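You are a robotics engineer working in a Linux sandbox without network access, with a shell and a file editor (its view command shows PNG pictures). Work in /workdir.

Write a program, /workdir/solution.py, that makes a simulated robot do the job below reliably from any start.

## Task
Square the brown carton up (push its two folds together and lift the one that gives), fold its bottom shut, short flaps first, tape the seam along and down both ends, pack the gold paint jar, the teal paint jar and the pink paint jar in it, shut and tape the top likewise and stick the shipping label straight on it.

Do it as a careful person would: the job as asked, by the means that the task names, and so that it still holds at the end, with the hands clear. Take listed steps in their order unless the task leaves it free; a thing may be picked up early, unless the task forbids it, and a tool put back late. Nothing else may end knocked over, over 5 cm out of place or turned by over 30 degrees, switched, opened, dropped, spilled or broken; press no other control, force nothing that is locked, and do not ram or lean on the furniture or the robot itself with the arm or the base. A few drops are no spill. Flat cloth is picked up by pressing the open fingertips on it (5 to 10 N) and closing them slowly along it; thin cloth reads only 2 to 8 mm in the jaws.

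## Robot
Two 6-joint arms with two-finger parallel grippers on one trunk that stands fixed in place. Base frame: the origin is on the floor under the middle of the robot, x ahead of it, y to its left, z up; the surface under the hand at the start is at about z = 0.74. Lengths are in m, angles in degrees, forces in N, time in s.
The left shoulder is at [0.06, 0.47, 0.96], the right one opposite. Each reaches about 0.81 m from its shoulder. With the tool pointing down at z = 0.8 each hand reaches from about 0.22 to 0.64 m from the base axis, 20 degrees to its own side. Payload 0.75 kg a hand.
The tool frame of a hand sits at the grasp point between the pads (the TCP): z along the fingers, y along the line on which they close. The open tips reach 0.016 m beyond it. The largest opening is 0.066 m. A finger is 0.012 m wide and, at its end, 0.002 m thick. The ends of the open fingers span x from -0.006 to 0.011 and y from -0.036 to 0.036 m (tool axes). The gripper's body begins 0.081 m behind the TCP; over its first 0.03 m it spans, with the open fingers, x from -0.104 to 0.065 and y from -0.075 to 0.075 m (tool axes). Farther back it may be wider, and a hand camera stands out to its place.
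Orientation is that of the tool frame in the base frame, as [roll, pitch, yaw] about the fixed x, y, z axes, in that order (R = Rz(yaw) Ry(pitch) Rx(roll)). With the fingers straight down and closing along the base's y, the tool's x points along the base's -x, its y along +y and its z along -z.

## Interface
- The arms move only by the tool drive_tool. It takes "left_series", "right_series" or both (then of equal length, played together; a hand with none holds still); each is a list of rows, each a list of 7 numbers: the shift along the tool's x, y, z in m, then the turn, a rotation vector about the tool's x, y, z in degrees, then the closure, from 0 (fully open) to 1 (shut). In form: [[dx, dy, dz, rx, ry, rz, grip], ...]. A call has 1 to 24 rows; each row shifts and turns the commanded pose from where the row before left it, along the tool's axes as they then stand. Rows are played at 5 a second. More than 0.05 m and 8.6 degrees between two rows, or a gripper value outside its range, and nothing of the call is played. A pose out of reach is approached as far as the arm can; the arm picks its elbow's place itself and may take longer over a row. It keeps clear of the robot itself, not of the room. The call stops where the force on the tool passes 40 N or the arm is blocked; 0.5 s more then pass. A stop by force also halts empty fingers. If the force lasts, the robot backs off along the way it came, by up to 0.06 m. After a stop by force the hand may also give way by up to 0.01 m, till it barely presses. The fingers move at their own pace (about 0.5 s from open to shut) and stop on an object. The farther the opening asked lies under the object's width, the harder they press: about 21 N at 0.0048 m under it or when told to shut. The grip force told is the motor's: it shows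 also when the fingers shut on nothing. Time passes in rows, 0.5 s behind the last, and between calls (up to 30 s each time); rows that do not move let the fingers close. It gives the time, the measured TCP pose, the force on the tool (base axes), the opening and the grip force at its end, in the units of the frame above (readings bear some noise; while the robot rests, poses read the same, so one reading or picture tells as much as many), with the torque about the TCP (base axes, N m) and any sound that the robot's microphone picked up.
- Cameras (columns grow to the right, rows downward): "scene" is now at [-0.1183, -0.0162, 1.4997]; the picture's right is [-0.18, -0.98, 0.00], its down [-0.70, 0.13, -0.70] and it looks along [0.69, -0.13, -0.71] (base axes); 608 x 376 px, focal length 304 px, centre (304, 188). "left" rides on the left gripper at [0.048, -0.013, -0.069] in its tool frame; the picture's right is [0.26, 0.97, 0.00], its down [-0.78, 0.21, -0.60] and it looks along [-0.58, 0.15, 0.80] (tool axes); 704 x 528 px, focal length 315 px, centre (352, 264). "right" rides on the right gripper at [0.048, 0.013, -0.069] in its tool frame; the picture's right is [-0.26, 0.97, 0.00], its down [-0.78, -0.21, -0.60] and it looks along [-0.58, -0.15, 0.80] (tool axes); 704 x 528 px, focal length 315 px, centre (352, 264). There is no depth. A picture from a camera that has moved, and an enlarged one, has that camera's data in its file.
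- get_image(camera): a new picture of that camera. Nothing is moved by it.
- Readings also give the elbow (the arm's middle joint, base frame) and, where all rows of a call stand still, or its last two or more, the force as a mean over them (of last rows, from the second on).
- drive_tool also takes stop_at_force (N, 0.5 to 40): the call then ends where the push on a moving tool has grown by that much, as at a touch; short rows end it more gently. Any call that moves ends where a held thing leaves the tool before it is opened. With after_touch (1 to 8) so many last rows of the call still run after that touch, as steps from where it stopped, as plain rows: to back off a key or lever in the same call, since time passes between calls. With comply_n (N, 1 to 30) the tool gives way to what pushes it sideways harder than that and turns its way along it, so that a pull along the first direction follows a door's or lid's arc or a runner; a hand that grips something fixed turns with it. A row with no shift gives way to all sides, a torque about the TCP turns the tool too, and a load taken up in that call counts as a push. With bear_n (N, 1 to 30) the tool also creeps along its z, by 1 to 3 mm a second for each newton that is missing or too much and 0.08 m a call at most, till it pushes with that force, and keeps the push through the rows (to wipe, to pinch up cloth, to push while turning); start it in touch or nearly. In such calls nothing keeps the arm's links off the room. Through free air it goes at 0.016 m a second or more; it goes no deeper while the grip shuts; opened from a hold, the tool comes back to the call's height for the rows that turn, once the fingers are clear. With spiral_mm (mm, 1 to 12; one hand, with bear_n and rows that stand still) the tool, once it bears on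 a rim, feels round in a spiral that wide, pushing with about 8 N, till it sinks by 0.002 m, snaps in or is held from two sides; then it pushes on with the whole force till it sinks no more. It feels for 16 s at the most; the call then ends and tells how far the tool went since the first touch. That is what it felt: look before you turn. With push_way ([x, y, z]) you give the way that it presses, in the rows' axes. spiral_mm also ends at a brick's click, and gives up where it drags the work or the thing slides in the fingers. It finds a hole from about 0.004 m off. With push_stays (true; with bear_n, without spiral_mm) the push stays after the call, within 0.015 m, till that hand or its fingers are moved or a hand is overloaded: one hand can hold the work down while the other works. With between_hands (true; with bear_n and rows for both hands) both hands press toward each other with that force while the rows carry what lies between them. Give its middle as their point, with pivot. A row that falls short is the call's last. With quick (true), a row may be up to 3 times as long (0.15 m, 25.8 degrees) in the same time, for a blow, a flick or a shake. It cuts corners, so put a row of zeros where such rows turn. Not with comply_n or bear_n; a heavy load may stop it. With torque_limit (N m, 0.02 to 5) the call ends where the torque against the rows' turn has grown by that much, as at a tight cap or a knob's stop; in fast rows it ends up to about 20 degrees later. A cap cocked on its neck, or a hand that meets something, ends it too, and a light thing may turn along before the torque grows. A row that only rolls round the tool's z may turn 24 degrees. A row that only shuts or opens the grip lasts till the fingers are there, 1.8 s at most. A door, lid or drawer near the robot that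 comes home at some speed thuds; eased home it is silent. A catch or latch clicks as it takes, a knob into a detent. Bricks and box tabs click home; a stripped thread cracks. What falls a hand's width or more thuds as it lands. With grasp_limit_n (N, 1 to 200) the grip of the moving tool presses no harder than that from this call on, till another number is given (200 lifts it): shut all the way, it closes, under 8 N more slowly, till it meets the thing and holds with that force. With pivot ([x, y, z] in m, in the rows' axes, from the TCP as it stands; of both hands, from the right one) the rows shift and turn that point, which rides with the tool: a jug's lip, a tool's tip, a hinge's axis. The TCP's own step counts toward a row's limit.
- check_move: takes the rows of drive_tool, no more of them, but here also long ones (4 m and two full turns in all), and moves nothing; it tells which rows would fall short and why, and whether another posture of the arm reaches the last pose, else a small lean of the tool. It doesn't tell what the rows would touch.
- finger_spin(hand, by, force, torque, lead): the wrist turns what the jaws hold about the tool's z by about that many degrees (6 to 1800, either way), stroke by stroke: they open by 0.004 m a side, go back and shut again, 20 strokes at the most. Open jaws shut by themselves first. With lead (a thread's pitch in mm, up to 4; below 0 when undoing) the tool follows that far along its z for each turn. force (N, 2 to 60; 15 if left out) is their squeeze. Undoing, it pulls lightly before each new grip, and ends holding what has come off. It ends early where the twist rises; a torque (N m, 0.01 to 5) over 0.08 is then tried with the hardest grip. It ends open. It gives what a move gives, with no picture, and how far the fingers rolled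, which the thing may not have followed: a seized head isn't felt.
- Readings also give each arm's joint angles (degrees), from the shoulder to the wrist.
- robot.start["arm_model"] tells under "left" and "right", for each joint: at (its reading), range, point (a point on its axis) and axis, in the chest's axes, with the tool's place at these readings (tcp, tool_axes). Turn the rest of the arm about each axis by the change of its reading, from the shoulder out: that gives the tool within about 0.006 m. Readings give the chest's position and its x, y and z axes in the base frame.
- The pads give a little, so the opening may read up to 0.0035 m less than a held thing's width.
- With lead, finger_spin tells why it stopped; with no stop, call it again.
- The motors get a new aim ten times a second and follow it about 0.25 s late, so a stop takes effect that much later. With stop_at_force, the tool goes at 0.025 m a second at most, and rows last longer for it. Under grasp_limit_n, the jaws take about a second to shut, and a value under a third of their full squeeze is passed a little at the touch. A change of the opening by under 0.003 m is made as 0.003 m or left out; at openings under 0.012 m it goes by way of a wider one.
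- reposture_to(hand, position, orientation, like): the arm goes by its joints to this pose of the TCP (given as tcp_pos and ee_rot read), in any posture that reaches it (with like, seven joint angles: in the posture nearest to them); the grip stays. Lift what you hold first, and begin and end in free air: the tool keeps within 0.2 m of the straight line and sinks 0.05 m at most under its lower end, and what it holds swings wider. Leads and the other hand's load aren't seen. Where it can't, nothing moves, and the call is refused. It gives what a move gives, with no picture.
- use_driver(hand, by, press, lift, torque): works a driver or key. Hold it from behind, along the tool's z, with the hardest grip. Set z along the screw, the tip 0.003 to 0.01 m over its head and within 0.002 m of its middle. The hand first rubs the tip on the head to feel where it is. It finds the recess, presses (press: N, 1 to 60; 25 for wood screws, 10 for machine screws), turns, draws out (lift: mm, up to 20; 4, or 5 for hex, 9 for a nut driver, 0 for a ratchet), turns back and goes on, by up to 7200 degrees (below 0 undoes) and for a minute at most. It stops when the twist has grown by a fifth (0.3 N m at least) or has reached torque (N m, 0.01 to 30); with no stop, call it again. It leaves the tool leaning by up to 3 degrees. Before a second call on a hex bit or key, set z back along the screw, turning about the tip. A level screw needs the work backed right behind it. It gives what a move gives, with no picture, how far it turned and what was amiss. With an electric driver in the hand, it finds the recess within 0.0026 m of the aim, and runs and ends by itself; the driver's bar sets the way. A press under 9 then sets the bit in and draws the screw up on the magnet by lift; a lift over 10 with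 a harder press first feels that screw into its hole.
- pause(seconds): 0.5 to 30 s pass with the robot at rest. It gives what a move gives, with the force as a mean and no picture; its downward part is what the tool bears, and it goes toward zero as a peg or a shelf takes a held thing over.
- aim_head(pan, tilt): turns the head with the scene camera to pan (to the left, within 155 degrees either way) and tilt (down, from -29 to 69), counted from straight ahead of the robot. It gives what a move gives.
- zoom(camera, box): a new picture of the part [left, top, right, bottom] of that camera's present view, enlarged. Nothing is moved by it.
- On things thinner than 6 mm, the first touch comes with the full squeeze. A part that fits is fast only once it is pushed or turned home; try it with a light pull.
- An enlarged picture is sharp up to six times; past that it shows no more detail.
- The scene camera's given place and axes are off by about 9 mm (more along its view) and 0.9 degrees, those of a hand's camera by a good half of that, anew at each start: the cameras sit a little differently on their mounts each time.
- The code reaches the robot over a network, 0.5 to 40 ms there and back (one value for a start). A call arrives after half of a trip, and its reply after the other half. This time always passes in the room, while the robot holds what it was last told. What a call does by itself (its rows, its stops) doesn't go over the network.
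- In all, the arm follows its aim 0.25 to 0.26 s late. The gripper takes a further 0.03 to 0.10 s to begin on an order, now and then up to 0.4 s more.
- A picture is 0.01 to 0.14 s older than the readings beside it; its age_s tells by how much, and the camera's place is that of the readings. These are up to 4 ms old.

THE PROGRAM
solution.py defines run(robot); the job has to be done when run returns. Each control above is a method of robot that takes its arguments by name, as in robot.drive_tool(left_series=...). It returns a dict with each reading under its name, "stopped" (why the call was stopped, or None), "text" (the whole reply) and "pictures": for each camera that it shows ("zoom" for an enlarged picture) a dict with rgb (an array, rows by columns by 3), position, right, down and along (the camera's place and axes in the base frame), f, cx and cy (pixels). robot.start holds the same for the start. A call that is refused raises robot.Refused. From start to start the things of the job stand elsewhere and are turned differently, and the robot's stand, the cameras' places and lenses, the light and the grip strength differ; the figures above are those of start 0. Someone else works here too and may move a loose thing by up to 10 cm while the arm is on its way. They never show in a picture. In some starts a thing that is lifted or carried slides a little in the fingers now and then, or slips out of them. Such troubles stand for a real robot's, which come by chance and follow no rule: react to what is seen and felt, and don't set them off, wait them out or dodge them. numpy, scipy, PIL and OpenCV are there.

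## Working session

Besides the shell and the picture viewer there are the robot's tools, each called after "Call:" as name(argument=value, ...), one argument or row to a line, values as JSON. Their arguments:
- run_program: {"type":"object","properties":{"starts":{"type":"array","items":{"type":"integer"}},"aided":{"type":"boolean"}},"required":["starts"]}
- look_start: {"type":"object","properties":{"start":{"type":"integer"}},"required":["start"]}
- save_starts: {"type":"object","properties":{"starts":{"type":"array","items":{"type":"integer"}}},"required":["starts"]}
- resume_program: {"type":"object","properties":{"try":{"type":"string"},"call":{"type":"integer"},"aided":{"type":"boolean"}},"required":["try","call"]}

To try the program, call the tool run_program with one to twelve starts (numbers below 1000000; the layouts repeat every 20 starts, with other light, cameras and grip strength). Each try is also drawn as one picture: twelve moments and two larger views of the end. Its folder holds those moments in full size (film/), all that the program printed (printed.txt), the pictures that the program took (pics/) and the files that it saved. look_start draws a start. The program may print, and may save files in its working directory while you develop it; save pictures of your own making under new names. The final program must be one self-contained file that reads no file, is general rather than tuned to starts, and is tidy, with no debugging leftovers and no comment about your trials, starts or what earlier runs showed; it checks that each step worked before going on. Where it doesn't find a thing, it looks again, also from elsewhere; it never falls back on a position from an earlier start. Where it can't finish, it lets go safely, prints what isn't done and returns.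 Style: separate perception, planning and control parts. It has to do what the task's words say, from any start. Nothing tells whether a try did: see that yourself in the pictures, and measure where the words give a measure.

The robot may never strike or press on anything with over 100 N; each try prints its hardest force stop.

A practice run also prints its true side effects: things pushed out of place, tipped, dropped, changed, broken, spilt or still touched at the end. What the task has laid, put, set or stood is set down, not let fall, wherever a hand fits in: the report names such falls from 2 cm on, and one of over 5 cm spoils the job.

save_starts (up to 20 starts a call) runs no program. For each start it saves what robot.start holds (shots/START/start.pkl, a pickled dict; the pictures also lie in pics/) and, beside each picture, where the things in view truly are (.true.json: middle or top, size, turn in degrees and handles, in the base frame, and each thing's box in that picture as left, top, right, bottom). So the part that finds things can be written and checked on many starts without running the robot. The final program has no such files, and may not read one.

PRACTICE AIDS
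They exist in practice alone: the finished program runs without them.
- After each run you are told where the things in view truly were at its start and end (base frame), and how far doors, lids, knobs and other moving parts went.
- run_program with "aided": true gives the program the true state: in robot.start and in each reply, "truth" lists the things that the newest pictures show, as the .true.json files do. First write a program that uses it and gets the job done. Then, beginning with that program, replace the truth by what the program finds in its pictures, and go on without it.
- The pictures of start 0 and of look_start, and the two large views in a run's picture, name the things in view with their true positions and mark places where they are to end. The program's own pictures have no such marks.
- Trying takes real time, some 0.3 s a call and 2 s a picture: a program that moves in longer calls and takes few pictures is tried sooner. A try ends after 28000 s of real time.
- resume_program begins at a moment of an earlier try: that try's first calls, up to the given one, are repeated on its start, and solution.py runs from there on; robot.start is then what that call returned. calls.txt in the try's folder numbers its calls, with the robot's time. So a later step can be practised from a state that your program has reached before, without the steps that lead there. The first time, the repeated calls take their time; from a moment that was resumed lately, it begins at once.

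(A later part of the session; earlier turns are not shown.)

```bash
cd /workdir && cat src/f_job.py
```

```text
# =====================================================================================================
# The job
# =====================================================================================================

ATTEMPTS = 4


def seen(thing, name):
    if thing is None:
        raise Trouble(f"the {name} is not to be seen")
    return thing


def require(condition, complaint):
    if not condition:
        raise Trouble(complaint)


class Job:
    """Each step begins and ends with the arms parked, looks before it acts and checks what came of it."""

    def __init__(self, robot):
        self.arms, self.eyes = Arms(robot), Eyes(robot)
        self.carton = Carton(0.35, -0.1, roll=LYING, skew=FLAT_SKEW)
        self.jars, self.packed, self.overbends = {}, [], list(OVERBENT_SKEWS)
        self.gun = self.gun_home = self.grip = self.jar_home = self.label = self.overview = None
        self.furniture, self.table_edge = [], 0.0

    def steps(self):
        return [("look over the table", self.survey),
                *((f"move the {colour} jar aside", self.clear_jar, colour) for colour in JARS),
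                ("open the carton", self.open_carton),
                ("stand the carton up", self.stand_up),
                ("square the carton", self.set_square),
                ("fold the bottom's short flaps", self.fold_shorts),
                ("shut and tape the bottom", self.shut_and_tape),
                ("tip the carton on its side", self.tip_over),
                ("stand the carton on its bottom", self.stand_up),
                *((f"pack the {colour} jar", self.pack_jar, colour) for colour in JARS),
                ("set the carton for taping", self.set_square),
                ("fold the top's short flaps", self.fold_shorts),
                ("shut and tape the top", self.shut_and_tape),
                ("stick the label on", self.stick_label),
                ("leave the tape gun in its place", self.tidy_gun)]

    # ----- looking ------------------------------------------------------------------------------------

    def room(self, *more):
        jars = [part for colour, jar in self.jars.items() if colour not in self.packed for part in placed(jar, JAR)]
        shape = self.furniture + placed(self.label, FEEDER) + placed(self.gun or self.gun_home, GUN) + jars + list(more)
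        return Room(shape, self.table_edge)

    def find(self, name, finder, radius, near):
        """Looks with the head and, if that won't do, with each hand that has nothing else to do."""
        found = self.eyes.find(finder, radius, near)
        for hand in self.arms.parked():
            if found is None:
                self.arms.approach(OPEN, **{hand: [lookout(hand)]})
                found = finder(self.eyes.from_hand(hand))
                self.arms.park(hand)
        return seen(found, name)

    def see_carton(self, *others):
        """Finds the carton, in the state that it should be in or with one of these changes."""
        states = dict.fromkeys([self.carton, *(self.carton.but(**changes) for changes in others)])
        self.carton = self.find("carton", lambda view: find_carton(view, *states), 0.27, self.carton.p)
        return self.carton

    def glimpse_carton(self):
        """With the hands over it."""
        view = self.eyes.close_up(self.carton.p, 0.27)
        return fit_carton(view, view.evidence("brown"), self.carton)[0]

    def carton_stayed(self):
        now = self.glimpse_carton()
        require(norm(now.p - self.carton.p) < 0.015 and abs(now.heading - self.carton.heading) < 6, "the carton was moved")

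    def see_jar(self, colour):
        near = self.jars[colour].p if colour in self.jars else None
        self.jars[colour] = self.find(f"{colour} jar", lambda view: find_jar(view, colour), 0.16, near)
        return self.jars[colour].p

    def see_gun(self):
        self.gun = self.find("tape gun", find_gun, 0.25, self.gun and self.gun.p)
        return self.gun

    def see_grip(self):
        tool = self.arms.pose("right")
        view = self.eyes.close_up(tool @ SWUNG_GRIP.inverse() @ (-0.1, 0.03, 0), 0.17)
        self.grip = seen(find_grip(view, tool), "tape gun in the hand")

    def see_label(self):
        self.label = self.find("label", lambda view: find_label(view, FEEDER_TOP), 0.14, self.label and self.label.p)
        return self.label

    def survey(self):
        self.arms.park()
        ahead = self.eyes.calibrate()
        self.overview = self.eyes.wide(30, 55)
        self.table_edge = find_table_edge(ahead)
        leaflet = find_leaflet(ahead)
        self.furniture = cloths(self.overview) + (placed(leaflet, LEAFLET_BULK) if leaflet else [])
        for colour in JARS:
            if (jar := find_jar(ahead, colour)) is not None:
                self.jars[colour] = jar
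        self.label, self.gun = find_label(ahead, FEEDER_TOP), find_gun(ahead)
        self.see_label()
        self.gun_home = self.see_gun()

    # ----- the jars -----------------------------------------------------------------------------------

    def take_jar(self, colour, grip, later):
        """Takes the jar by its lid; grip gives the hand's pose for a jar's foot and a height above it."""
        arms, foot = self.arms, self.jars[colour].p
        arms.approach(OPEN, left=[grip(foot, 0.1), grip(foot, 0), *later])
        arms.move(left=grip(foot, 0.04))
        arms.settle("left")
        jar = find_jar(self.eyes.from_hand("left"), colour, foot)
        require(jar is not None and norm(jar.p - foot) < 0.025, "the jar was moved")
        foot = foot + 0.7 * (jar.p - foot)
        arms.move(left=[grip(foot, 0.03), grip(foot, 0), SHUT, SHUT], step=0.015)
        arms.hold("left", "jar")
        self.jar_home = grip(foot, 0)
        return foot

    def clear_jar(self, colour):
        foot = self.see_jar(colour)
        if foot[1] > 0.3:
            return
        spot = seen(plan_parking(self.room(), lambda point: bare_table(self.overview, point), foot), "free place for a jar")
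        tilt = tilt_for("left", foot, spot)

        def grip(place, up):
            return jar_grip(place, bearing("left", place), tilt, up)

        foot = self.take_jar(colour, grip, [grip(spot, 0)])
        self.arms.move(left=[grip(foot, 0.085), grip(spot, 0.085)])
        self.jars[colour] = Pose(spot)
        self.set_jar_down(grip(spot, 0))
        self.arms.park("left")

    def set_jar_down(self, grip):
        self.arms.move(left=grip.shifted(0, 0, 0.02))
        self.arms.move(left=[grip.shifted(0, 0, -0.003), OPEN, OPEN, grip.shifted(0, 0, 0.05)], step=0.01)

    def pack_jar(self, colour):
        carton, foot, berth = self.see_carton(), self.see_jar(colour), BERTHS[len(self.packed)]
        require(norm((foot - carton.p)[:2]) > 0.09, "the jar is in the carton, but not in its place")
        entry, end = berth[:2]
        azimuth = plan_jar_azimuth(self.room(), carton, berth, foot)

        def grip(place, up):
            return jar_grip(place, azimuth, berth[3], up)

        way = [grip(foot, 0.19), in_berth(carton, berth, entry, 0.19)]
        self.take_jar(colour, grip, way)
        self.arms.move(left=way)
        self.arms.settle("left")
        self.carton_stayed()
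        self.arms.move(left=in_berth(carton, berth, entry, 0.035), step=0.02)
        self.arms.move(left=[in_berth(carton, berth, spot, 0.011) for spot in (entry, end)], step=0.006)
        self.arms.move(left=[in_berth(carton, berth, end, -0.002), closure(0.058)], step=0.004)
        self.arms.move(left=[in_berth(carton, berth, spot, up) for spot, up in ((end, 0.036), (entry, 0.056), (entry, 0.16))],
                       step=0.015)
        require(lies_in(self.eyes.from_hand("left"), colour, carton), "the jar is not in the carton")
        self.packed.append(colour)
        self.arms.park("left")

    # ----- squaring the carton up ---------------------------------------------------------------------

    def clamp_folds(self, floor, stances):
        """Puts the shut fingers against both folds. Gives, for each hand, the carton's floor as that hand feels it."""
        arms = self.arms

        def beside(z, floors):
            return both(lambda hand: beside_fold(floors[hand], hand, 0.018, z[hand] if isinstance(z, dict) else z, stances))

        floors = both(lambda hand: floor)
        arms.approach(SHUT, **both(lambda hand: [beside(z, floors)[hand] for z in (0.07, 0)]))
        self.carton_stayed()
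        arms.move(**beside(0.022, floors))
        arms.settle(*HANDS)
        arms.move(**beside(0.012, floors))
        arms.feel(0.035, left=-UP, right=-UP)
        floors = both(lambda hand: floor.shifted(0, 0, arms.tip(hand)[2] - TABLE))
        require(all(abs(each.p[2] - TABLE) < 0.018 for each in floors.values()), "a hand came down on something")
        arms.move(**beside({"left": 0.0005, "right": 0.0065}, floors), step=0.005)
        arms.feel(0.04, together=True, **both(lambda hand: -SIDE[hand] * floor.R[:, 1]))
        return both(lambda hand: floors[hand] @ Pose(
            (0, (floor.inverse() @ arms.tip(hand))[1] - fold_y(hand) - SIDE[hand] * 0.0013, 0)))

    def slide_flat(self, room, flat, goal):
        stances, along = plan_sliding(room, flat, goal)
        self.clamp_folds(flat.floor @ Pose((along, 0, 0)), stances)
        held = both(lambda hand: flat.floor.inverse() @ self.arms.want(hand).shifted(0, 0, 0.001))
        self.carton = goal
        self.arms.move(**both(lambda hand: [step.floor @ held[hand] for step in turning(flat, goal)]), step=0.012, swing=3)
        self.arms.move(**both(lambda hand: [goal.floor @ held[hand].shifted(0, SIDE[hand] * 0.02, up) for up in (0, 0.04)]))
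        self.arms.park()
        require(norm(self.see_carton().p - goal.p) < 0.03, "the carton did not slide along")

    def prise(self, floor, height, force):
        """Pushes the right fold at that height and lifts it. Gives the height and the push with which it gave, or None."""
        arms, z, push = self.arms, height, 0.01

        def span():
            return norm(arms.tip("left") - arms.tip("right"))

        for _ in range(4):
            arms.move(right=[on_arc(floor, 0, y, z=z + up) for y, up in ((-0.012, 0.004), (-0.012, 0), (0.006, 0))], step=0.005)
            miss = (floor.inverse() @ arms.tip("right"))[2] - height
            if abs(miss) < 0.0005:
                break
            z -= 0.7 * miss
        while True:
            arms.move(right=on_arc(floor, 0, push, z=z + 0.015), step=0.004)
            missing = force + arms.force("right") @ floor.R[:, 1]
            if missing < 2 or push > 0.04:
                break
            push += np.clip(missing / 2000, 0.002, 0.006)
        flat = span()
        arms.move(right=[on_arc(floor, 14, push - 0.001, z=z), on_arc(floor, 23, push - 0.006, z=z)], step=0.008)
        if flat - span() > 0.003:
            return z, push
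        arms.move(right=[on_arc(floor, 14, push - 0.006, z=z), on_arc(floor, 4, 0.004, z=z)], step=0.008)
        return None

    def open_carton(self):
        """Slides the flat carton to where both hands get at it, pushes its folds together and bends it past square."""
        arms, room = self.arms, self.room()
        if self.see_carton({"skew": FLAT_SKEW}).skew < 50:
            return
        goal, along = plan_opening(room, self.carton)
        if goal is not self.carton:
            self.slide_flat(room, self.carton, goal)
        flat = self.carton
        floors = self.clamp_folds(flat.floor @ Pose((along, 0, 0)), OPENING_STANCES)
        arms.move(left=beside_fold(floors["left"], "left", 0, -0.0005))
        tries = (self.prise(floors["right"], height, force) for height, force in
                 ((0.007, 22), (0.0083, 22), (0.0058, 22), (0.0075, 28), (0.009, 28), (0.006, 28)))
        z, push = seen(next(filter(None, tries), None), "fold that gives")

        def right(*points):
            return [on_arc(floors["right"], *point, z=z) for point in points]

        def left(*points):
            return [raising(floors["left"], *point) for point in points]

        arms.move(right=right((32, push / 2), (45, 0.007), (58, 0.005, 0.002), (66, 0.003, 0.003), (80, 0.002, 0.003)), step=0.008)
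        arms.move(left=left((80, 0.015), (80, 0.035), (80, 0.06)), step=0.006)
        arms.move(left=left((92, 0.06), (104, 0.06), (115, 0.06), (104, 0.045), (92, 0.02), (80, 0)),
                  right=right(*((angle, 0.002, 0.004) for angle in (92, 104, 115, 104, 92, 80))), step=0.008)
        arms.move(right=right((66, 0.002, 0.003), (58, 0, 0.002), (50, -0.004), (50, -0.03)), step=0.008)
        arms.move(left=beside_fold(floors["left"], "left", 0.025, 0.02))
        arms.park()
        self.carton = flat.skewed(LEANING_SKEW)
        require(abs(self.see_carton().skew) < 50, "the carton fell flat again")

    def shove(self, lying, by):
        arms, hand = self.arms, "left" if lying.y > 0 else "right"
        way = [shoving(lying, *point) for point in ((-0.02, 0.05), (-0.02,), (by,), (by - 0.02,), (by - 0.02, 0.05))]
        arms.approach(OPEN, **{hand: way})
        self.carton_stayed()
        self.carton = shoved(lying, by)
        arms.move(**{hand: way}, step=0.012)
        arms.park(hand)
        return self.see_carton()

    def stand_up(self):
        arms, room, lying = self.arms, self.room(), self.see_carton({"roll": LYING})
        if lying.roll == STANDING:
            return
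        by, _ = plan_shove(room, lying)
        lying = self.shove(lying, by) if by else lying
        standing = plan_standing(room, lying)
        way_to, way_round = standing_up(lying, standing)
        arms.approach(OPEN, left=way_to + way_round)
        arms.move(left=way_to[1])
        arms.settle("left")
        self.carton_stayed()
        arms.move(left=[way_to[2], SHUT, SHUT, *way_round[:2]], step=0.01, swing=5)
        arms.hold("left", "carton")
        self.carton = standing
        arms.move(left=way_round[2:], step=0.012, swing=5)
        arms.feel(0.05, left=-UP)
        arms.move(left=[OPEN, OPEN, arms.want("left").shifted(0, 0, 0.055)], step=0.012)
        arms.park("left")
        require(self.see_carton({"roll": LYING}).roll == STANDING, "the carton does not stand")

    def set_square(self):
        """Holds the standing carton by its short flaps, bends out what skew it has and carries it to where it is taped."""
        arms, carton, room = self.arms, self.see_carton(), self.room()
        goal = plan_taping(room, carton.but(skew=0.0) if carton.may_shear else carton)
        way = turning(carton, goal, 4)
        if carton.skew > SQUARE_SKEW and self.overbends:
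            overbent = plan_overbending(room, carton, self.overbends[0])
            way = turning(carton, overbent) + turning(overbent, goal)

        def held(hand):
            return [by_short_flap(step, hand, 10).shifted(0, 0, 0.004) for step in way] + [by_short_flap(goal, hand, 7)]

        arms.approach(OPEN, **both(lambda hand: [by_short_flap(carton, hand, 7, 0.06, 10), *held(hand)]))
< truncated lines 303-332 >
...n_stayed()
        inward = both(lambda hand: SIDE[hand] * first.pose.R[:, 0])
        arms.feel(0.04, together=True, **inward)
        gaps = both(lambda hand: (hugging((first, 0, 0))[hand][0].p - arms.want(hand).p) @ inward[hand])
        arms.move(**hugging((first, -0.002, 0)))
        self.carton = last
        arms.move(**hugging(*way, (last, -0.002, 0.002)), step=0.02, swing=7, between_hands=True, bear_n=9)
        arms.move(**hugging((last, 0.05, 0.002)), step=0.008)
        arms.move(**hugging((last, 0.06, 0.1)))
        arms.park()
        require(self.see_carton({"roll": UPSIDE_DOWN}).roll == LYING, "the carton does not lie on its side")

    # ----- shutting and taping ------------------------------------------------------------------------

    def fold_shorts(self):
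        """Pushes both short flaps in, then breaks their creases by pinching each against its wall."""
        arms, carton = self.arms, self.see_carton()

        def pushing(*points):
            return both(lambda hand: [push_short(carton, hand, *point) for point in points])

        def pinching(*points):
            return both(lambda hand: [astride(carton, hand, *point) if isinstance(point, tuple) else point for point in points])

        arms.approach(closure(PUSHING_GAP), **pushing((-15, 0.06), (115,)))
        arms.move(**pushing((-15, 0.04)))
        arms.settle(*HANDS)
        self.carton_stayed()
        arms.move(**pushing(*((angle,) for angle in (-15, 0, 15, 30, 45, 60, 75, 90, 103, 116, 90, 60)), (45, 0.03)), step=0.008)
        self.carton = carton.but(flaps=(60, 0))
        arms.move(**pinching((-0.02, 0.065), OPEN, (-0.01, 0.055)), step=0.015)
        arms.move(**pinching((-0.012, 0.01), (-0.016, -0.025), closure(0.04), (-0.008, -0.025), closure(0.025), (-0.004, -0.025),
                             SHUT, SHUT), step=0.008)
        pinched = all(0.004 < arms.opening(hand) < 0.011 for hand in HANDS)
        arms.move(**pinching(closure(0.03), (-0.01, -0.025), OPEN, (-0.016, -0.025), (-0.016, 0.09)), step=0.008)
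        arms.park()
        self.carton = carton.but(flaps=SHORTS_IN)
        require(pinched, "a short flap was not pinched")

    def fold_longs(self, carton):
        """Both hands fold the long flaps to a roof; the left one, its jaws astride the ridge, presses that flat and holds it."""
        arms, angles = self.arms, (-18, 0, 12, 24, 36, 48, 58)
        left = [push_long(carton, "left", angle + np.interp(angle, (0, 24), (0, 8))) for angle in angles]
        right = [push_long(carton, "right", angle) for angle in angles]
        arms.approach({"left": OPEN, "right": closure(HOLDING_GAP)}, left=[left[0].shifted(0.06 * UP), *left, on_seam(carton, 0, 0)],
                      right=[right[0].shifted(0.06 * UP), *right])
        arms.move(left=left[0].shifted(0.04 * UP), right=right[0].shifted(0.04 * UP))
        arms.settle(*HANDS)
        self.carton_stayed()
        arms.move(left=left, right=right, step=0.007)
        arms.move(left=[on_seam(carton, -0.004, 0.024), on_seam(carton, -0.002, 0.012)], step=0.006, swing=4)
        arms.move(right=right[-1] @ Pose((0, 0, -0.07)), step=0.012)
        arms.move(left=(on_seam(carton, 0, -0.014), closure(HOLDING_GAP)), step=0.006)
        arms.park("right")
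        self.carton = carton.but(flaps=FLAPS_SHUT, skew=0.0)
        return self.see_carton()

    def hover_over_gun(self):
        """Gives the gun once it has stayed where it was seen. If someone has moved it, that is its place from then on."""
        for _ in range(ATTEMPTS):
            before, gun = self.gun, self.see_gun()
            if before is not None and norm(gun.p - before.p) > 0.025:
                self.gun_home = gun
            down, rise, _ = gun_pickup(gun)
            self.arms.approach(OPEN, right=[down[0].shifted(0, 0, 0.04), *down, *rise])
            self.arms.move(right=down[0].toward(down[1], 0.15))
            self.arms.settle("right")
            if filled(self.eyes.close_up(gun.p, 0.25), "vivid", placed(gun, GUN_ROLL + GUN_RED)) > 0.7:
                return gun
            self.arms.park("right")
        raise Trouble("the tape gun does not stay in its place")

    def take_gun(self):
        arms = self.arms
        down, rise, spin = gun_pickup(self.hover_over_gun())
        self.gun = None
        arms.move(right=[down[1], SHUT, SHUT], step=0.015)
        arms.hold("right", "tape gun")
        arms.move(right=rise, step=0.015)
        arms.move(right=spin, step=0.025, swing=7)

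    def return_gun(self):
        arms = self.arms
        down, rise, spin = gun_pickup(self.gun_home, askew=10)
        way = spin[::-1] + [rise[-1], down[1].shifted(0, 0, 0.07)]
        arms.glide(right=[posture_for("right", way + [down[1]])])
        arms.move(right=way[1:], step=0.025, swing=7)
        arms.move(right=down[1].shifted(0, 0, 0.002), step=0.008)
        arms.move(right=[OPEN, OPEN, down[0], down[0].shifted(0, 0, 0.05)], step=0.015)
        arms.park("right")
        self.gun = self.gun_home
        self.see_gun()

    def tidy_gun(self):
        for _ in range(ATTEMPTS):
            off = self.gun_home.inverse() @ self.gun
            if norm(off @ (-0.14, 0.05, 0) - (-0.14, 0.05, 0)) < 0.035 and abs(off.yaw) < 24:
                return
            self.take_gun()
            self.return_gun()
        raise Trouble("the tape gun is not back in its place")

    def roll(self, carton, *points, step=0.005):
        """Takes the roller through the points and gives what was heard: the tape rips wherever it takes hold."""
        heard = len(self.arms.sounds)
        self.arms.move(right=[taping(carton, self.grip, *point) for point in points], step=step, swing=3)
        return self.arms.sounds[heard:]

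    def press(self, carton, points, where):
        """Goes on through the points till the tape takes hold, and gives that point."""
        point = next((point for point in points if "rip" in self.roll(carton, point)), None)
        require(point is not None, f"the tape did not stick to the {where}")
        return point

    def tape_far_wall(self, carton):
        """Presses the tape on, rolls it down the wall and up to the edge, and ends over the top."""
        roll, self.grip = partial(self.roll, carton), SWUNG_GRIP
        self.arms.glide(right=[posture_for("right", [taping(carton, self.grip, *point) for point in TAPE_ROUTE])])
        roll((0.16, 0.04, -20), step=0.02)
        self.see_grip()
        roll((0.16, 0.04, -25), (0.15, -0.018, -25), step=0.02)
        along, *_ = self.press(carton, [(u, -0.018, -25) for u in np.arange(0.118, 0.07, -0.005)], "far wall")
        for push in (0.004, 0.009, 0.014):
            roll((along - push, -0.018, -25), (along - push, -0.034, -25))
            roll((along - push, -0.016, -25))
            held = "rip" in roll((along - push, 0.016, -25))
            roll((0.13, 0.022, -25), step=0.01)
            if held:
                break
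            roll((0.145, 0.02, -25), (0.14, -0.018, -25), step=0.01)
        roll((0.13, 0.04, -20), (0.112, 0.045, -5), (0.1, 0.045, 8), step=0.01)

    def tape_top(self, carton):
        """On the way the left hand leaves the seam to the roller and rests lightly beside it."""
        arms, roll = self.arms, partial(self.roll, carton)
        self.see_grip()
        roll((0.09, 0.03, 8), step=0.01)
        z = self.press(carton, [(0.09, z, 8) for z in np.arange(0.008, -0.025, -0.005)], "top")[1] - 0.004
        roll((0.09, z, 8), (0.045, z, 8))
        arms.move(left=[arms.want("left").shifted(0, 0, 0.03), SHUT, beside_seam(carton, -0.04, 0.08, 0.04),
                        beside_seam(carton, 0, 0.08, 0.025)], step=0.015)
        roll((-0.03, z, 8))
        arms.move(left=beside_seam(carton, 0, 0.05, 0.018), step=0.008)
        arms.feel(0.04, left=-UP)
        arms.move(left=arms.want("left").shifted(0, 0, -0.004))
        roll((-0.095, z, 8))
        roll((-0.1, 0.03, 8), (-0.12, 0.033, 25), (-0.138, 0.028, 50), (-0.137, 0.015, 64), step=0.008)

    def tape_near_wall(self, carton, began):
        """Rolling down this wall cuts the tape off; till then it must have held together."""
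        roll = partial(self.roll, carton)
        self.see_grip()
        roll((-0.137, 0.012, 64), (-0.127, -0.002, 68), step=0.008)
        points = [(-0.105 + 0.01 * k, 0.002 + 0.0055 * k, 70 + 2 * k, 0.003 + 0.004 * k) for k in range(5)]
        along, z, *stance = self.press(carton, points, "near wall")
        whole = "snap" not in self.arms.sounds[began:]
        any("snap" in roll((along, z - down, *stance)) for down in (0.02, 0.032, 0.044))
        roll((-0.13, 0, 68), (-0.15, 0.04, 40), (-0.16, 0.06, 15), step=0.01)
        roll((-0.1, 0.1, 0), (0.06, 0.12, -10), step=0.02)
        return whole

    def shut_and_tape(self):
        arms, carton = self.arms, self.fold_longs(self.see_carton({"flaps": SHORTS_IN}, {"flaps": HALF_SHUT}))
        self.take_gun()
        self.tape_far_wall(carton)
        began = len(arms.sounds)
        self.tape_top(carton)
        whole = self.tape_near_wall(carton, began)
        arms.move(left=[beside_seam(carton, 0, 0.055, 0.028), (beside_seam(carton, 0, 0.06, 0.05), OPEN), OPEN], step=0.01)
        arms.park("left")
        self.return_gun()
        carton = self.see_carton({"flaps": HALF_SHUT})
        require(whole, "the tape tore off")
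        require(is_taped(self.eyes.close_up(carton.p, 0.18), carton), "the tape does not run along the seam and down the wall")
        if carton.is_tube:
            self.carton = lying_after(carton)

    # ----- the label ----------------------------------------------------------------------------------

    def take_label(self, label, tilt, azimuth):
        """Feels for the feeder's top and front, then pinches the end that juts out. Gives what the arm's reading is off by."""
        arms, off = self.arms, np.zeros(3)

        def grip(**offsets):
            return label_grip(label.shifted(off), tilt, azimuth=azimuth, **offsets)

        arms.approach(SHUT, left=[grip(along=0.03, up=0.06), grip(), grip(along=-0.11, up=0.05)])
        arms.move(left=grip(along=0.03, up=0.025))
        arms.settle("left")
        arms.feel(0.055, left=-UP)
        off += UP * (arms.tip("left")[2] - FEEDER_TOP - 0.007)
        arms.move(left=[grip(along=0.03, up=0.015), grip(along=-0.045, up=0.015), closure(0.035), grip(along=-0.045)], step=0.015)
        arms.settle("left")
        arms.move(left=grip(along=0.004), step=0.008)
        arms.feel(0.045, left=label.R[:, 0])
        off += label.R[:, 0] * ((arms.pose("left").p - grip().p) @ label.R[:, 0] - 0.0195)
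        arms.move(left=[grip(along=0.003), SHUT, SHUT], step=0.008)
        arms.move(left=[grip(along=-back, up=up) for back, up in
                        ((0, 0.008), (0.01, 0.015), (0.03, 0.02), (0.06, 0.03), (0.11, 0.05))], step=0.005)
        arms.move(left=grip(along=-0.11, up=0.11))
        return off

    def stick_label(self):
        """The left hand lays the label on, far end first; the right one tacks that end and then presses the rest down."""
        arms, carton, label = self.arms, self.see_carton(), self.see_label()
        tilt, azimuth = plan_label(Room(self.furniture + [carton.shape.reshape(-1, 3)], self.table_edge), label)
        off = self.take_label(label, tilt, azimuth)
        now = self.glimpse_carton()
        place = label_place(now if norm(now.p - carton.p) > 0.012 else carton)
        held = place @ Pose(off @ label.R)

        def grips(*points):
            return [label_grip(held, 20 - 80 * up, along, up, azimuth=azimuth) for along, up in points]

        arms.glide(left=[posture_for("left", grips((0.018, 0.1), (0, 0)))])
        arms.move(left=grips((0.017, 0.07)), step=0.01)
        arms.settle("left")
        pinch = place @ Pose((LABEL_PINCH + 0.017, 0, 0.07))
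        held = pinch @ seen(find_hanging_label(self.eyes.close_up(place.p, 0.14), pinch), "label in the hand").inverse() @ held
        arms.move(left=grips((0.017, 0.07), (0.015, 0.05), (0.011, 0.04), (0.007, 0.028), (0.004, 0.015), (0.003, 0.008)), step=0.005)
        arms.approach(SHUT, right=[on_label(place, 0.035, 0, 0.05)])
        arms.move(right=on_label(place, 0.035, 0, 0.018))
        arms.feel(0.04, right=-UP)
        down = (place.inverse() @ arms.want("right") @ FINGERTIP)[2] - 0.001
        arms.move(left=[closure(0.012), *grips((-0.012, 0.01), (-0.04, 0.014))], step=0.005)
        arms.move(left=grips((-0.08, 0.05)))
        arms.park("left")
        for spot in ((0, 0), (-0.04, 0.02), (-0.04, -0.018), (0.04, -0.018), (0.04, 0.02)):
            arms.move(right=[arms.want("right").shifted(0, 0, 0.02), *(on_label(place, *spot, z) for z in (down + 0.02, down))], step=0.008)
        arms.move(right=arms.want("right").shifted(0, 0, 0.04))
        arms.park("right")
        stuck = find_label(self.eyes.close_up(place.p, 0.14), place.p[2], (place.yaw,), place.p)
        require(stuck is not None and abs(wrap(stuck.yaw - place.yaw, 180)) < 10, "the label is not straight on the carton")

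    # ----- the whole ----------------------------------------------------------------------------------

    def let_go(self):
        """Puts back a jar or the tape gun, leaves anything else where it is, and parks the arms."""
        arms = self.arms
        arms.relax()
        if arms.holds("right") == "tape gun":
            arms.move(right=arms.want("right").shifted(unit(arms.want("right").p - self.carton.p) * 0.03 + 0.08 * UP), step=0.015)
        if arms.holds("left") == "jar":
            height = max(arms.want("left").p[2], self.jar_home.p[2] + 0.19)
            arms.move(left=[Pose((*pose.p[:2], height), pose.R) for pose in (arms.want("left"), self.jar_home)])
            self.set_jar_down(self.jar_home)
        free = [hand for hand in HANDS if arms.holds(hand) != "tape gun" and hand not in arms.parked()]
        if free:
            arms.move(**{hand: [closure(min(FULL_OPENING, arms.opening(hand) + 0.008))] * 2 for hand in free})
            with suppress(Trouble):
                arms.move(**{hand: arms.want(hand) @ Pose((0, 0, -0.04)) for hand in free}, step=0.012)
            arms.park(*free)
        if arms.holds("right"):
            self.return_gun()

    def succeeds(self, name, step, *arguments):
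        try:
            step(*arguments)
            return True
        except (Trouble, self.arms.robot.Refused) as trouble:
            print(f"Trying to {name}: {trouble}.")
            return False

    def attempt(self, *step):
        for _ in range(ATTEMPTS):
            if self.succeeds(*step):
                return True
            if not any(self.succeeds("let go", self.let_go) for _ in range(ATTEMPTS)):
                break
        return False


def run(robot):
    job = Job(robot)
    steps = job.steps()
    while steps and job.attempt(*steps[0]):
        del steps[0]
    print("Not done: " + ", ".join(name for name, *_ in steps) + "." if steps else "The carton is packed, taped and labelled.")
```

```bash
cd /workdir && sed -n 300,334p src/f_job.py; cat src/e_control.py
```

```text
            return [by_short_flap(step, hand, 10).shifted(0, 0, 0.004) for step in way] + [by_short_flap(goal, hand, 7)]

        arms.approach(OPEN, **both(lambda hand: [by_short_flap(carton, hand, 7, 0.06, 10), *held(hand)]))
        arms.move(**both(lambda hand: by_short_flap(carton, hand, 7, 0.045, 10)))
        arms.settle(*HANDS)
        self.carton_stayed()
        arms.move(**both(lambda hand: [by_short_flap(carton, hand, 7, 0, 10), SHUT, SHUT]), step=0.01)
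        for hand in HANDS:
            arms.hold(hand, "carton")
        arms.move(**both(held), step=0.012, swing=4)
        del self.overbends[:1]
        arms.move(**both(lambda hand: [OPEN, OPEN, by_short_flap(goal, hand, 7, 0.06, 10)]), step=0.012)
        arms.park()
        self.carton = goal
        skew = self.see_carton().skew
        require(abs(skew) <= SQUARE_SKEW * (1 if skew > 0 and self.overbends else 2), "the carton is not square")

    def tip_over(self):
        """A quarter turn between the fingertips of both hands."""
        arms, first = self.arms, self.see_carton({"roll": UPSIDE_DOWN})
        if first.roll == LYING:
            return
        last, slopes = plan_hug(self.room(), first)
        gaps = both(lambda hand: 0.0)

        def hugging(*points):
            return both(lambda hand: [hug(carton, hand, slopes[hand], gaps[hand] + gap, lift) for carton, gap, lift in points])

        way = [(step, -0.002, HUG_LIFT) for step in turning(first, last)]
        arms.approach(SHUT, **hugging((first, 0.04, 0.08), *way))
        arms.move(**hugging((first, 0.04, 0), (first, 0.018, 0)))
        arms.settle(*HANDS)
        self.carton_stayed()
        inward = both(lambda hand: SIDE[hand] * first.pose.R[:, 0])
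        arms.feel(0.04, together=True, **inward)
# =====================================================================================================
# Control
# =====================================================================================================

OPEN, SHUT = 0.0, 1.0
MOST_ROWS = 24
EASING = (0.015, 0.006, 0.002)
FEELING_STEP = 0.0022
WIDTHS = {"jar": (0.036, 0.056), "tape gun": (0.017, 0.03), "carton": (0.0012, 0.012)}


class Trouble(Exception):
    """A step did not work."""


def closure(opening):
    return 1 - opening / FULL_OPENING


def both(way):
    return {hand: way(hand) for hand in HANDS}


class Arm:
    """Turns wanted poses into rows. Each joint is led by its friction and its sag, so that it gets there."""

    def __init__(self, hand, pose, joints):
        self.hand, self.grip, self.trim, self.holds, self.parked = hand, OPEN, np.zeros(6), None, False
        self.restart(pose, joints)

    def restart(self, pose, joints):
        self.want = self.sent = pose
        self.joints, self.way = joints_near(self.hand, pose, joints), np.zeros(6)

    def led(self):
        """What to ask for so that the tool comes to rest at the wanted pose."""
        out = norm((self.want @ (0, 0, -0.1) - shoulder(self.hand))[:2])
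        friction = vec(0.14, 0.12 + 2.1 * out, 0.46, 0.18, 0.25, 0.2)
        sag = vec(0, 3.35 * out - 0.27, 0.42, 0, 0, 0)
        return tool_at(self.hand, self.joints + self.way * friction - sag - self.trim)

    def row_to(self, pose, grip):
        joints = joints_near(self.hand, pose, self.joints)
        self.way = np.clip(self.way + wrap(joints - self.joints) / 0.15, -1, 1)
        self.want, self.joints, self.grip, self.parked = pose, joints, grip, False
        self.holds = self.holds if grip == SHUT else None
        step = self.sent.inverse() @ self.led()
        shift, rotation = step.p, turn_of(step.R)
        share = min(1, 0.049 / max(norm(shift), 1e-9), 8.5 / max(norm(rotation), 1e-9))
        self.sent = self.sent @ Pose(share * shift, turn(share * rotation))
        return [float(x) for x in (*(share * shift), *(share * rotation), grip)]

    def learn_trim(self, measured):
        joints = joints_near(self.hand, measured, self.joints)
        self.trim = np.clip(self.trim + 0.55 * wrap(joints - self.joints), -2.5, 2.5)
        self.joints = joints


class Arms:
    """Moves the hands through poses in the base frame."""

    def __init__(self, robot):
        self.robot, self.reading, self.sounds = robot, robot.start, []
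        self.arms = both(lambda hand: Arm(hand, self.pose(hand), self.joints(hand)))

    def call(self, name, **arguments):
        self.reading = getattr(self.robot, name)(**arguments)
        for line in self.reading["text"].splitlines():
            if line.startswith("heard:"):
                self.sounds += line[6:].replace(",", " ").split()

    def pose(self, hand):
        R = Rotation.from_euler("xyz", self.reading[hand + "_ee_rot"], degrees=True).as_matrix()
        return Pose(self.reading[hand + "_tcp_pos"], R)

    def joints(self, hand):
        return np.delete(self.reading[hand + "_joint angles"], 2)

    def tip(self, hand):
        return self.pose(hand) @ FINGERTIP

    def want(self, hand):
        return self.arms[hand].want

    def lag(self, hand):
        """What the hand is short of the wanted place; it grows with the push on what the hand touches."""
        return self.want(hand).p - self.pose(hand).p

    def force(self, hand):
        return vec(*self.reading[hand + "_ft_force"])

    def opening(self, hand):
        return self.reading[hand + "_width"]

    def hold(self, hand, thing):
        """Checks that the thing is in the shut hand, now and after each call till the hand is opened."""
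        least, most = WIDTHS[thing]
        self.arms[hand].holds = thing if least < self.opening(hand) < most else None
        if not self.holds(hand):
            raise Trouble(f"the {thing} is not in the hand")

    def holds(self, hand):
        return self.arms[hand].holds

    def relax(self):
        """Takes the pressure off whatever the hands touch."""
        busy = [hand for hand in HANDS if hand not in self.parked()]
        if busy:
            self.move(**{hand: self.pose(hand).shifted(0, 0, 0.002) for hand in busy})

    def play(self, rows, **arguments):
        """Plays rows of a pose and a closure for each hand that moves; a call that ends early is taken up again."""
        breaks = 0
        while rows:
            series = {hand + "_series": [self.arms[hand].row_to(*row[hand]) for row in rows[:MOST_ROWS]] for hand in rows[0]}
            self.call("drive_tool", **series, **arguments)
            stopped, short = self.reading["stopped"], re.search("out of reach.*", self.reading["text"])
            for hand, arm in self.arms.items():
                if stopped or (short and hand in rows[0]):
                    arm.restart(self.pose(hand), self.joints(hand))
                    arm.sent = arm.led()
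                arm.joints = joints_near(hand, arm.want, self.joints(hand))
                if arm.holds:
                    self.hold(hand, arm.holds)
            if stopped and "left the tool" not in stopped:
                raise Trouble("a hand met something")
            breaks += bool(short)
            if breaks > 3:
                raise Trouble("a hand could not reach its place")
            row = re.search(r"row (\d+)", stopped or (short[0] if short else ""))
            rows = rows[min(int(row[1]), max(len(rows) - 1, 1)) if row else MOST_ROWS:]

    def move(self, step=0.03, swing=6.0, **arguments):
        """left, right: a pose, a closure, a pair of them or a list of such entries; both lists are played together."""
        paths = {hand: arguments.pop(hand) for hand in HANDS if hand in arguments}
        paths = {hand: path if isinstance(path, list) else [path] for hand, path in paths.items()}
        now = {hand: (self.want(hand), self.arms[hand].grip) for hand in paths}
        rows, last = [], max(map(len, paths.values())) - 1
        for index in range(last + 1):
            goal, count, size = {}, 1, 0
            for hand, path in paths.items():
                entry, (pose, grip) = path[min(index, len(path) - 1)], now[hand]
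                goal[hand] = entry if isinstance(entry, tuple) else (entry, grip) if isinstance(entry, Pose) else (pose, entry)
                way = pose.inverse() @ goal[hand][0]
                shift, angle = norm(way.p), norm(turn_of(way.R))
                needed = max(shift / step, angle / swing, wrist_travel(hand, pose, goal[hand][0]) / 9)
                count, size = max(count, int(np.ceil(needed - 1e-6))), max(size, shift + 0.003 * angle)
            shares = [(k + 1) / count for k in range(count)]
            if index == last:
                shares[-1:] = [1 - left / size for left in EASING if left < 0.7 * size / count] + [1]
            rows += [{hand: (now[hand][0].toward(pose, share), grip) for hand, (pose, grip) in goal.items()}
                     for share in shares]
            now = goal
        self.play(rows, **arguments)

    def glide(self, pace=1.0, **ways):
        """left, right: lists of joints, between which each joint turns evenly."""
        rows, now = [], {hand: self.arms[hand].joints for hand in ways}
        for leg in zip(*ways.values()):
            goal = dict(zip(ways, leg))
            count = max(rows_between(hand, now[hand], goal[hand], pace) for hand in ways)
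            shares = [(k + 1) / count for k in range(count)]
            rows += [{hand: (tool_at(hand, now[hand] + share * (goal[hand] - now[hand])), self.arms[hand].grip)
                      for hand in ways} for share in shares]
            now = goal
        self.play(rows)

    def park(self, *hands):
        """Takes the hands up and out to the sides, and there brings the robot's own aim into step with ours."""
        hands = hands or HANDS
        for hand in hands:
            self.arms[hand].trim = np.zeros(6)
        self.glide(**{hand: way_out(hand, self.arms[hand].joints) for hand in hands})
        for hand in hands:
            pose, joints = self.want(hand), self.arms[hand].joints
            self.call("reposture_to", hand=hand, position=pose.p.tolist(), like=np.insert(joints, 2, 0).tolist(),
                      orientation=Rotation.from_matrix(pose.R).as_euler("xyz", degrees=True).tolist())
            self.arms[hand].restart(pose, joints)
            self.arms[hand].parked = True

    def parked(self):
        return [hand for hand in HANDS if self.arms[hand].parked]

    def approach(self, grip, **paths):
        """From the sides to the first pose of each path, in a posture from which the rest can be played."""
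        for hand in paths:
            self.arms[hand].grip = grip[hand] if isinstance(grip, dict) else grip
        self.glide(**{hand: way_in(hand, path) for hand, path in paths.items()})

    def settle(self, *hands):
        """In free air: takes out most of what is left between the wanted and the read pose."""
        off = [hand for hand in hands if norm(self.lag(hand)) > 0.004]
        for hand in off:
            self.arms[hand].learn_trim(self.pose(hand))
        if off:
            self.move(**{hand: self.want(hand) for hand in off})

    def feel(self, reach, together=False, **ways):
        """Moves each hand on along its way till it is held back; if together, all go on till all are.

        A stretched arm shows the touch by its lag and a folded one by the force, which has less friction in it upward.
        """
        least = dict.fromkeys(ways, np.inf)
        for _ in range(int(reach / FEELING_STEP) + 1):
            least = {hand: min(least[hand], self.lag(hand) @ way) for hand, way in ways.items()}
            free = [hand for hand, way in ways.items()
                    if self.lag(hand) @ way < max(least[hand], -0.001) + 0.0038 and -self.force(hand) @ way < 25 - 10 * abs(way[2])]
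            if not free:
                return
            self.move(**{hand: self.want(hand).shifted(FEELING_STEP * ways[hand]) for hand in (ways if together else free)})
        raise Trouble("a hand felt nothing where it should")
```

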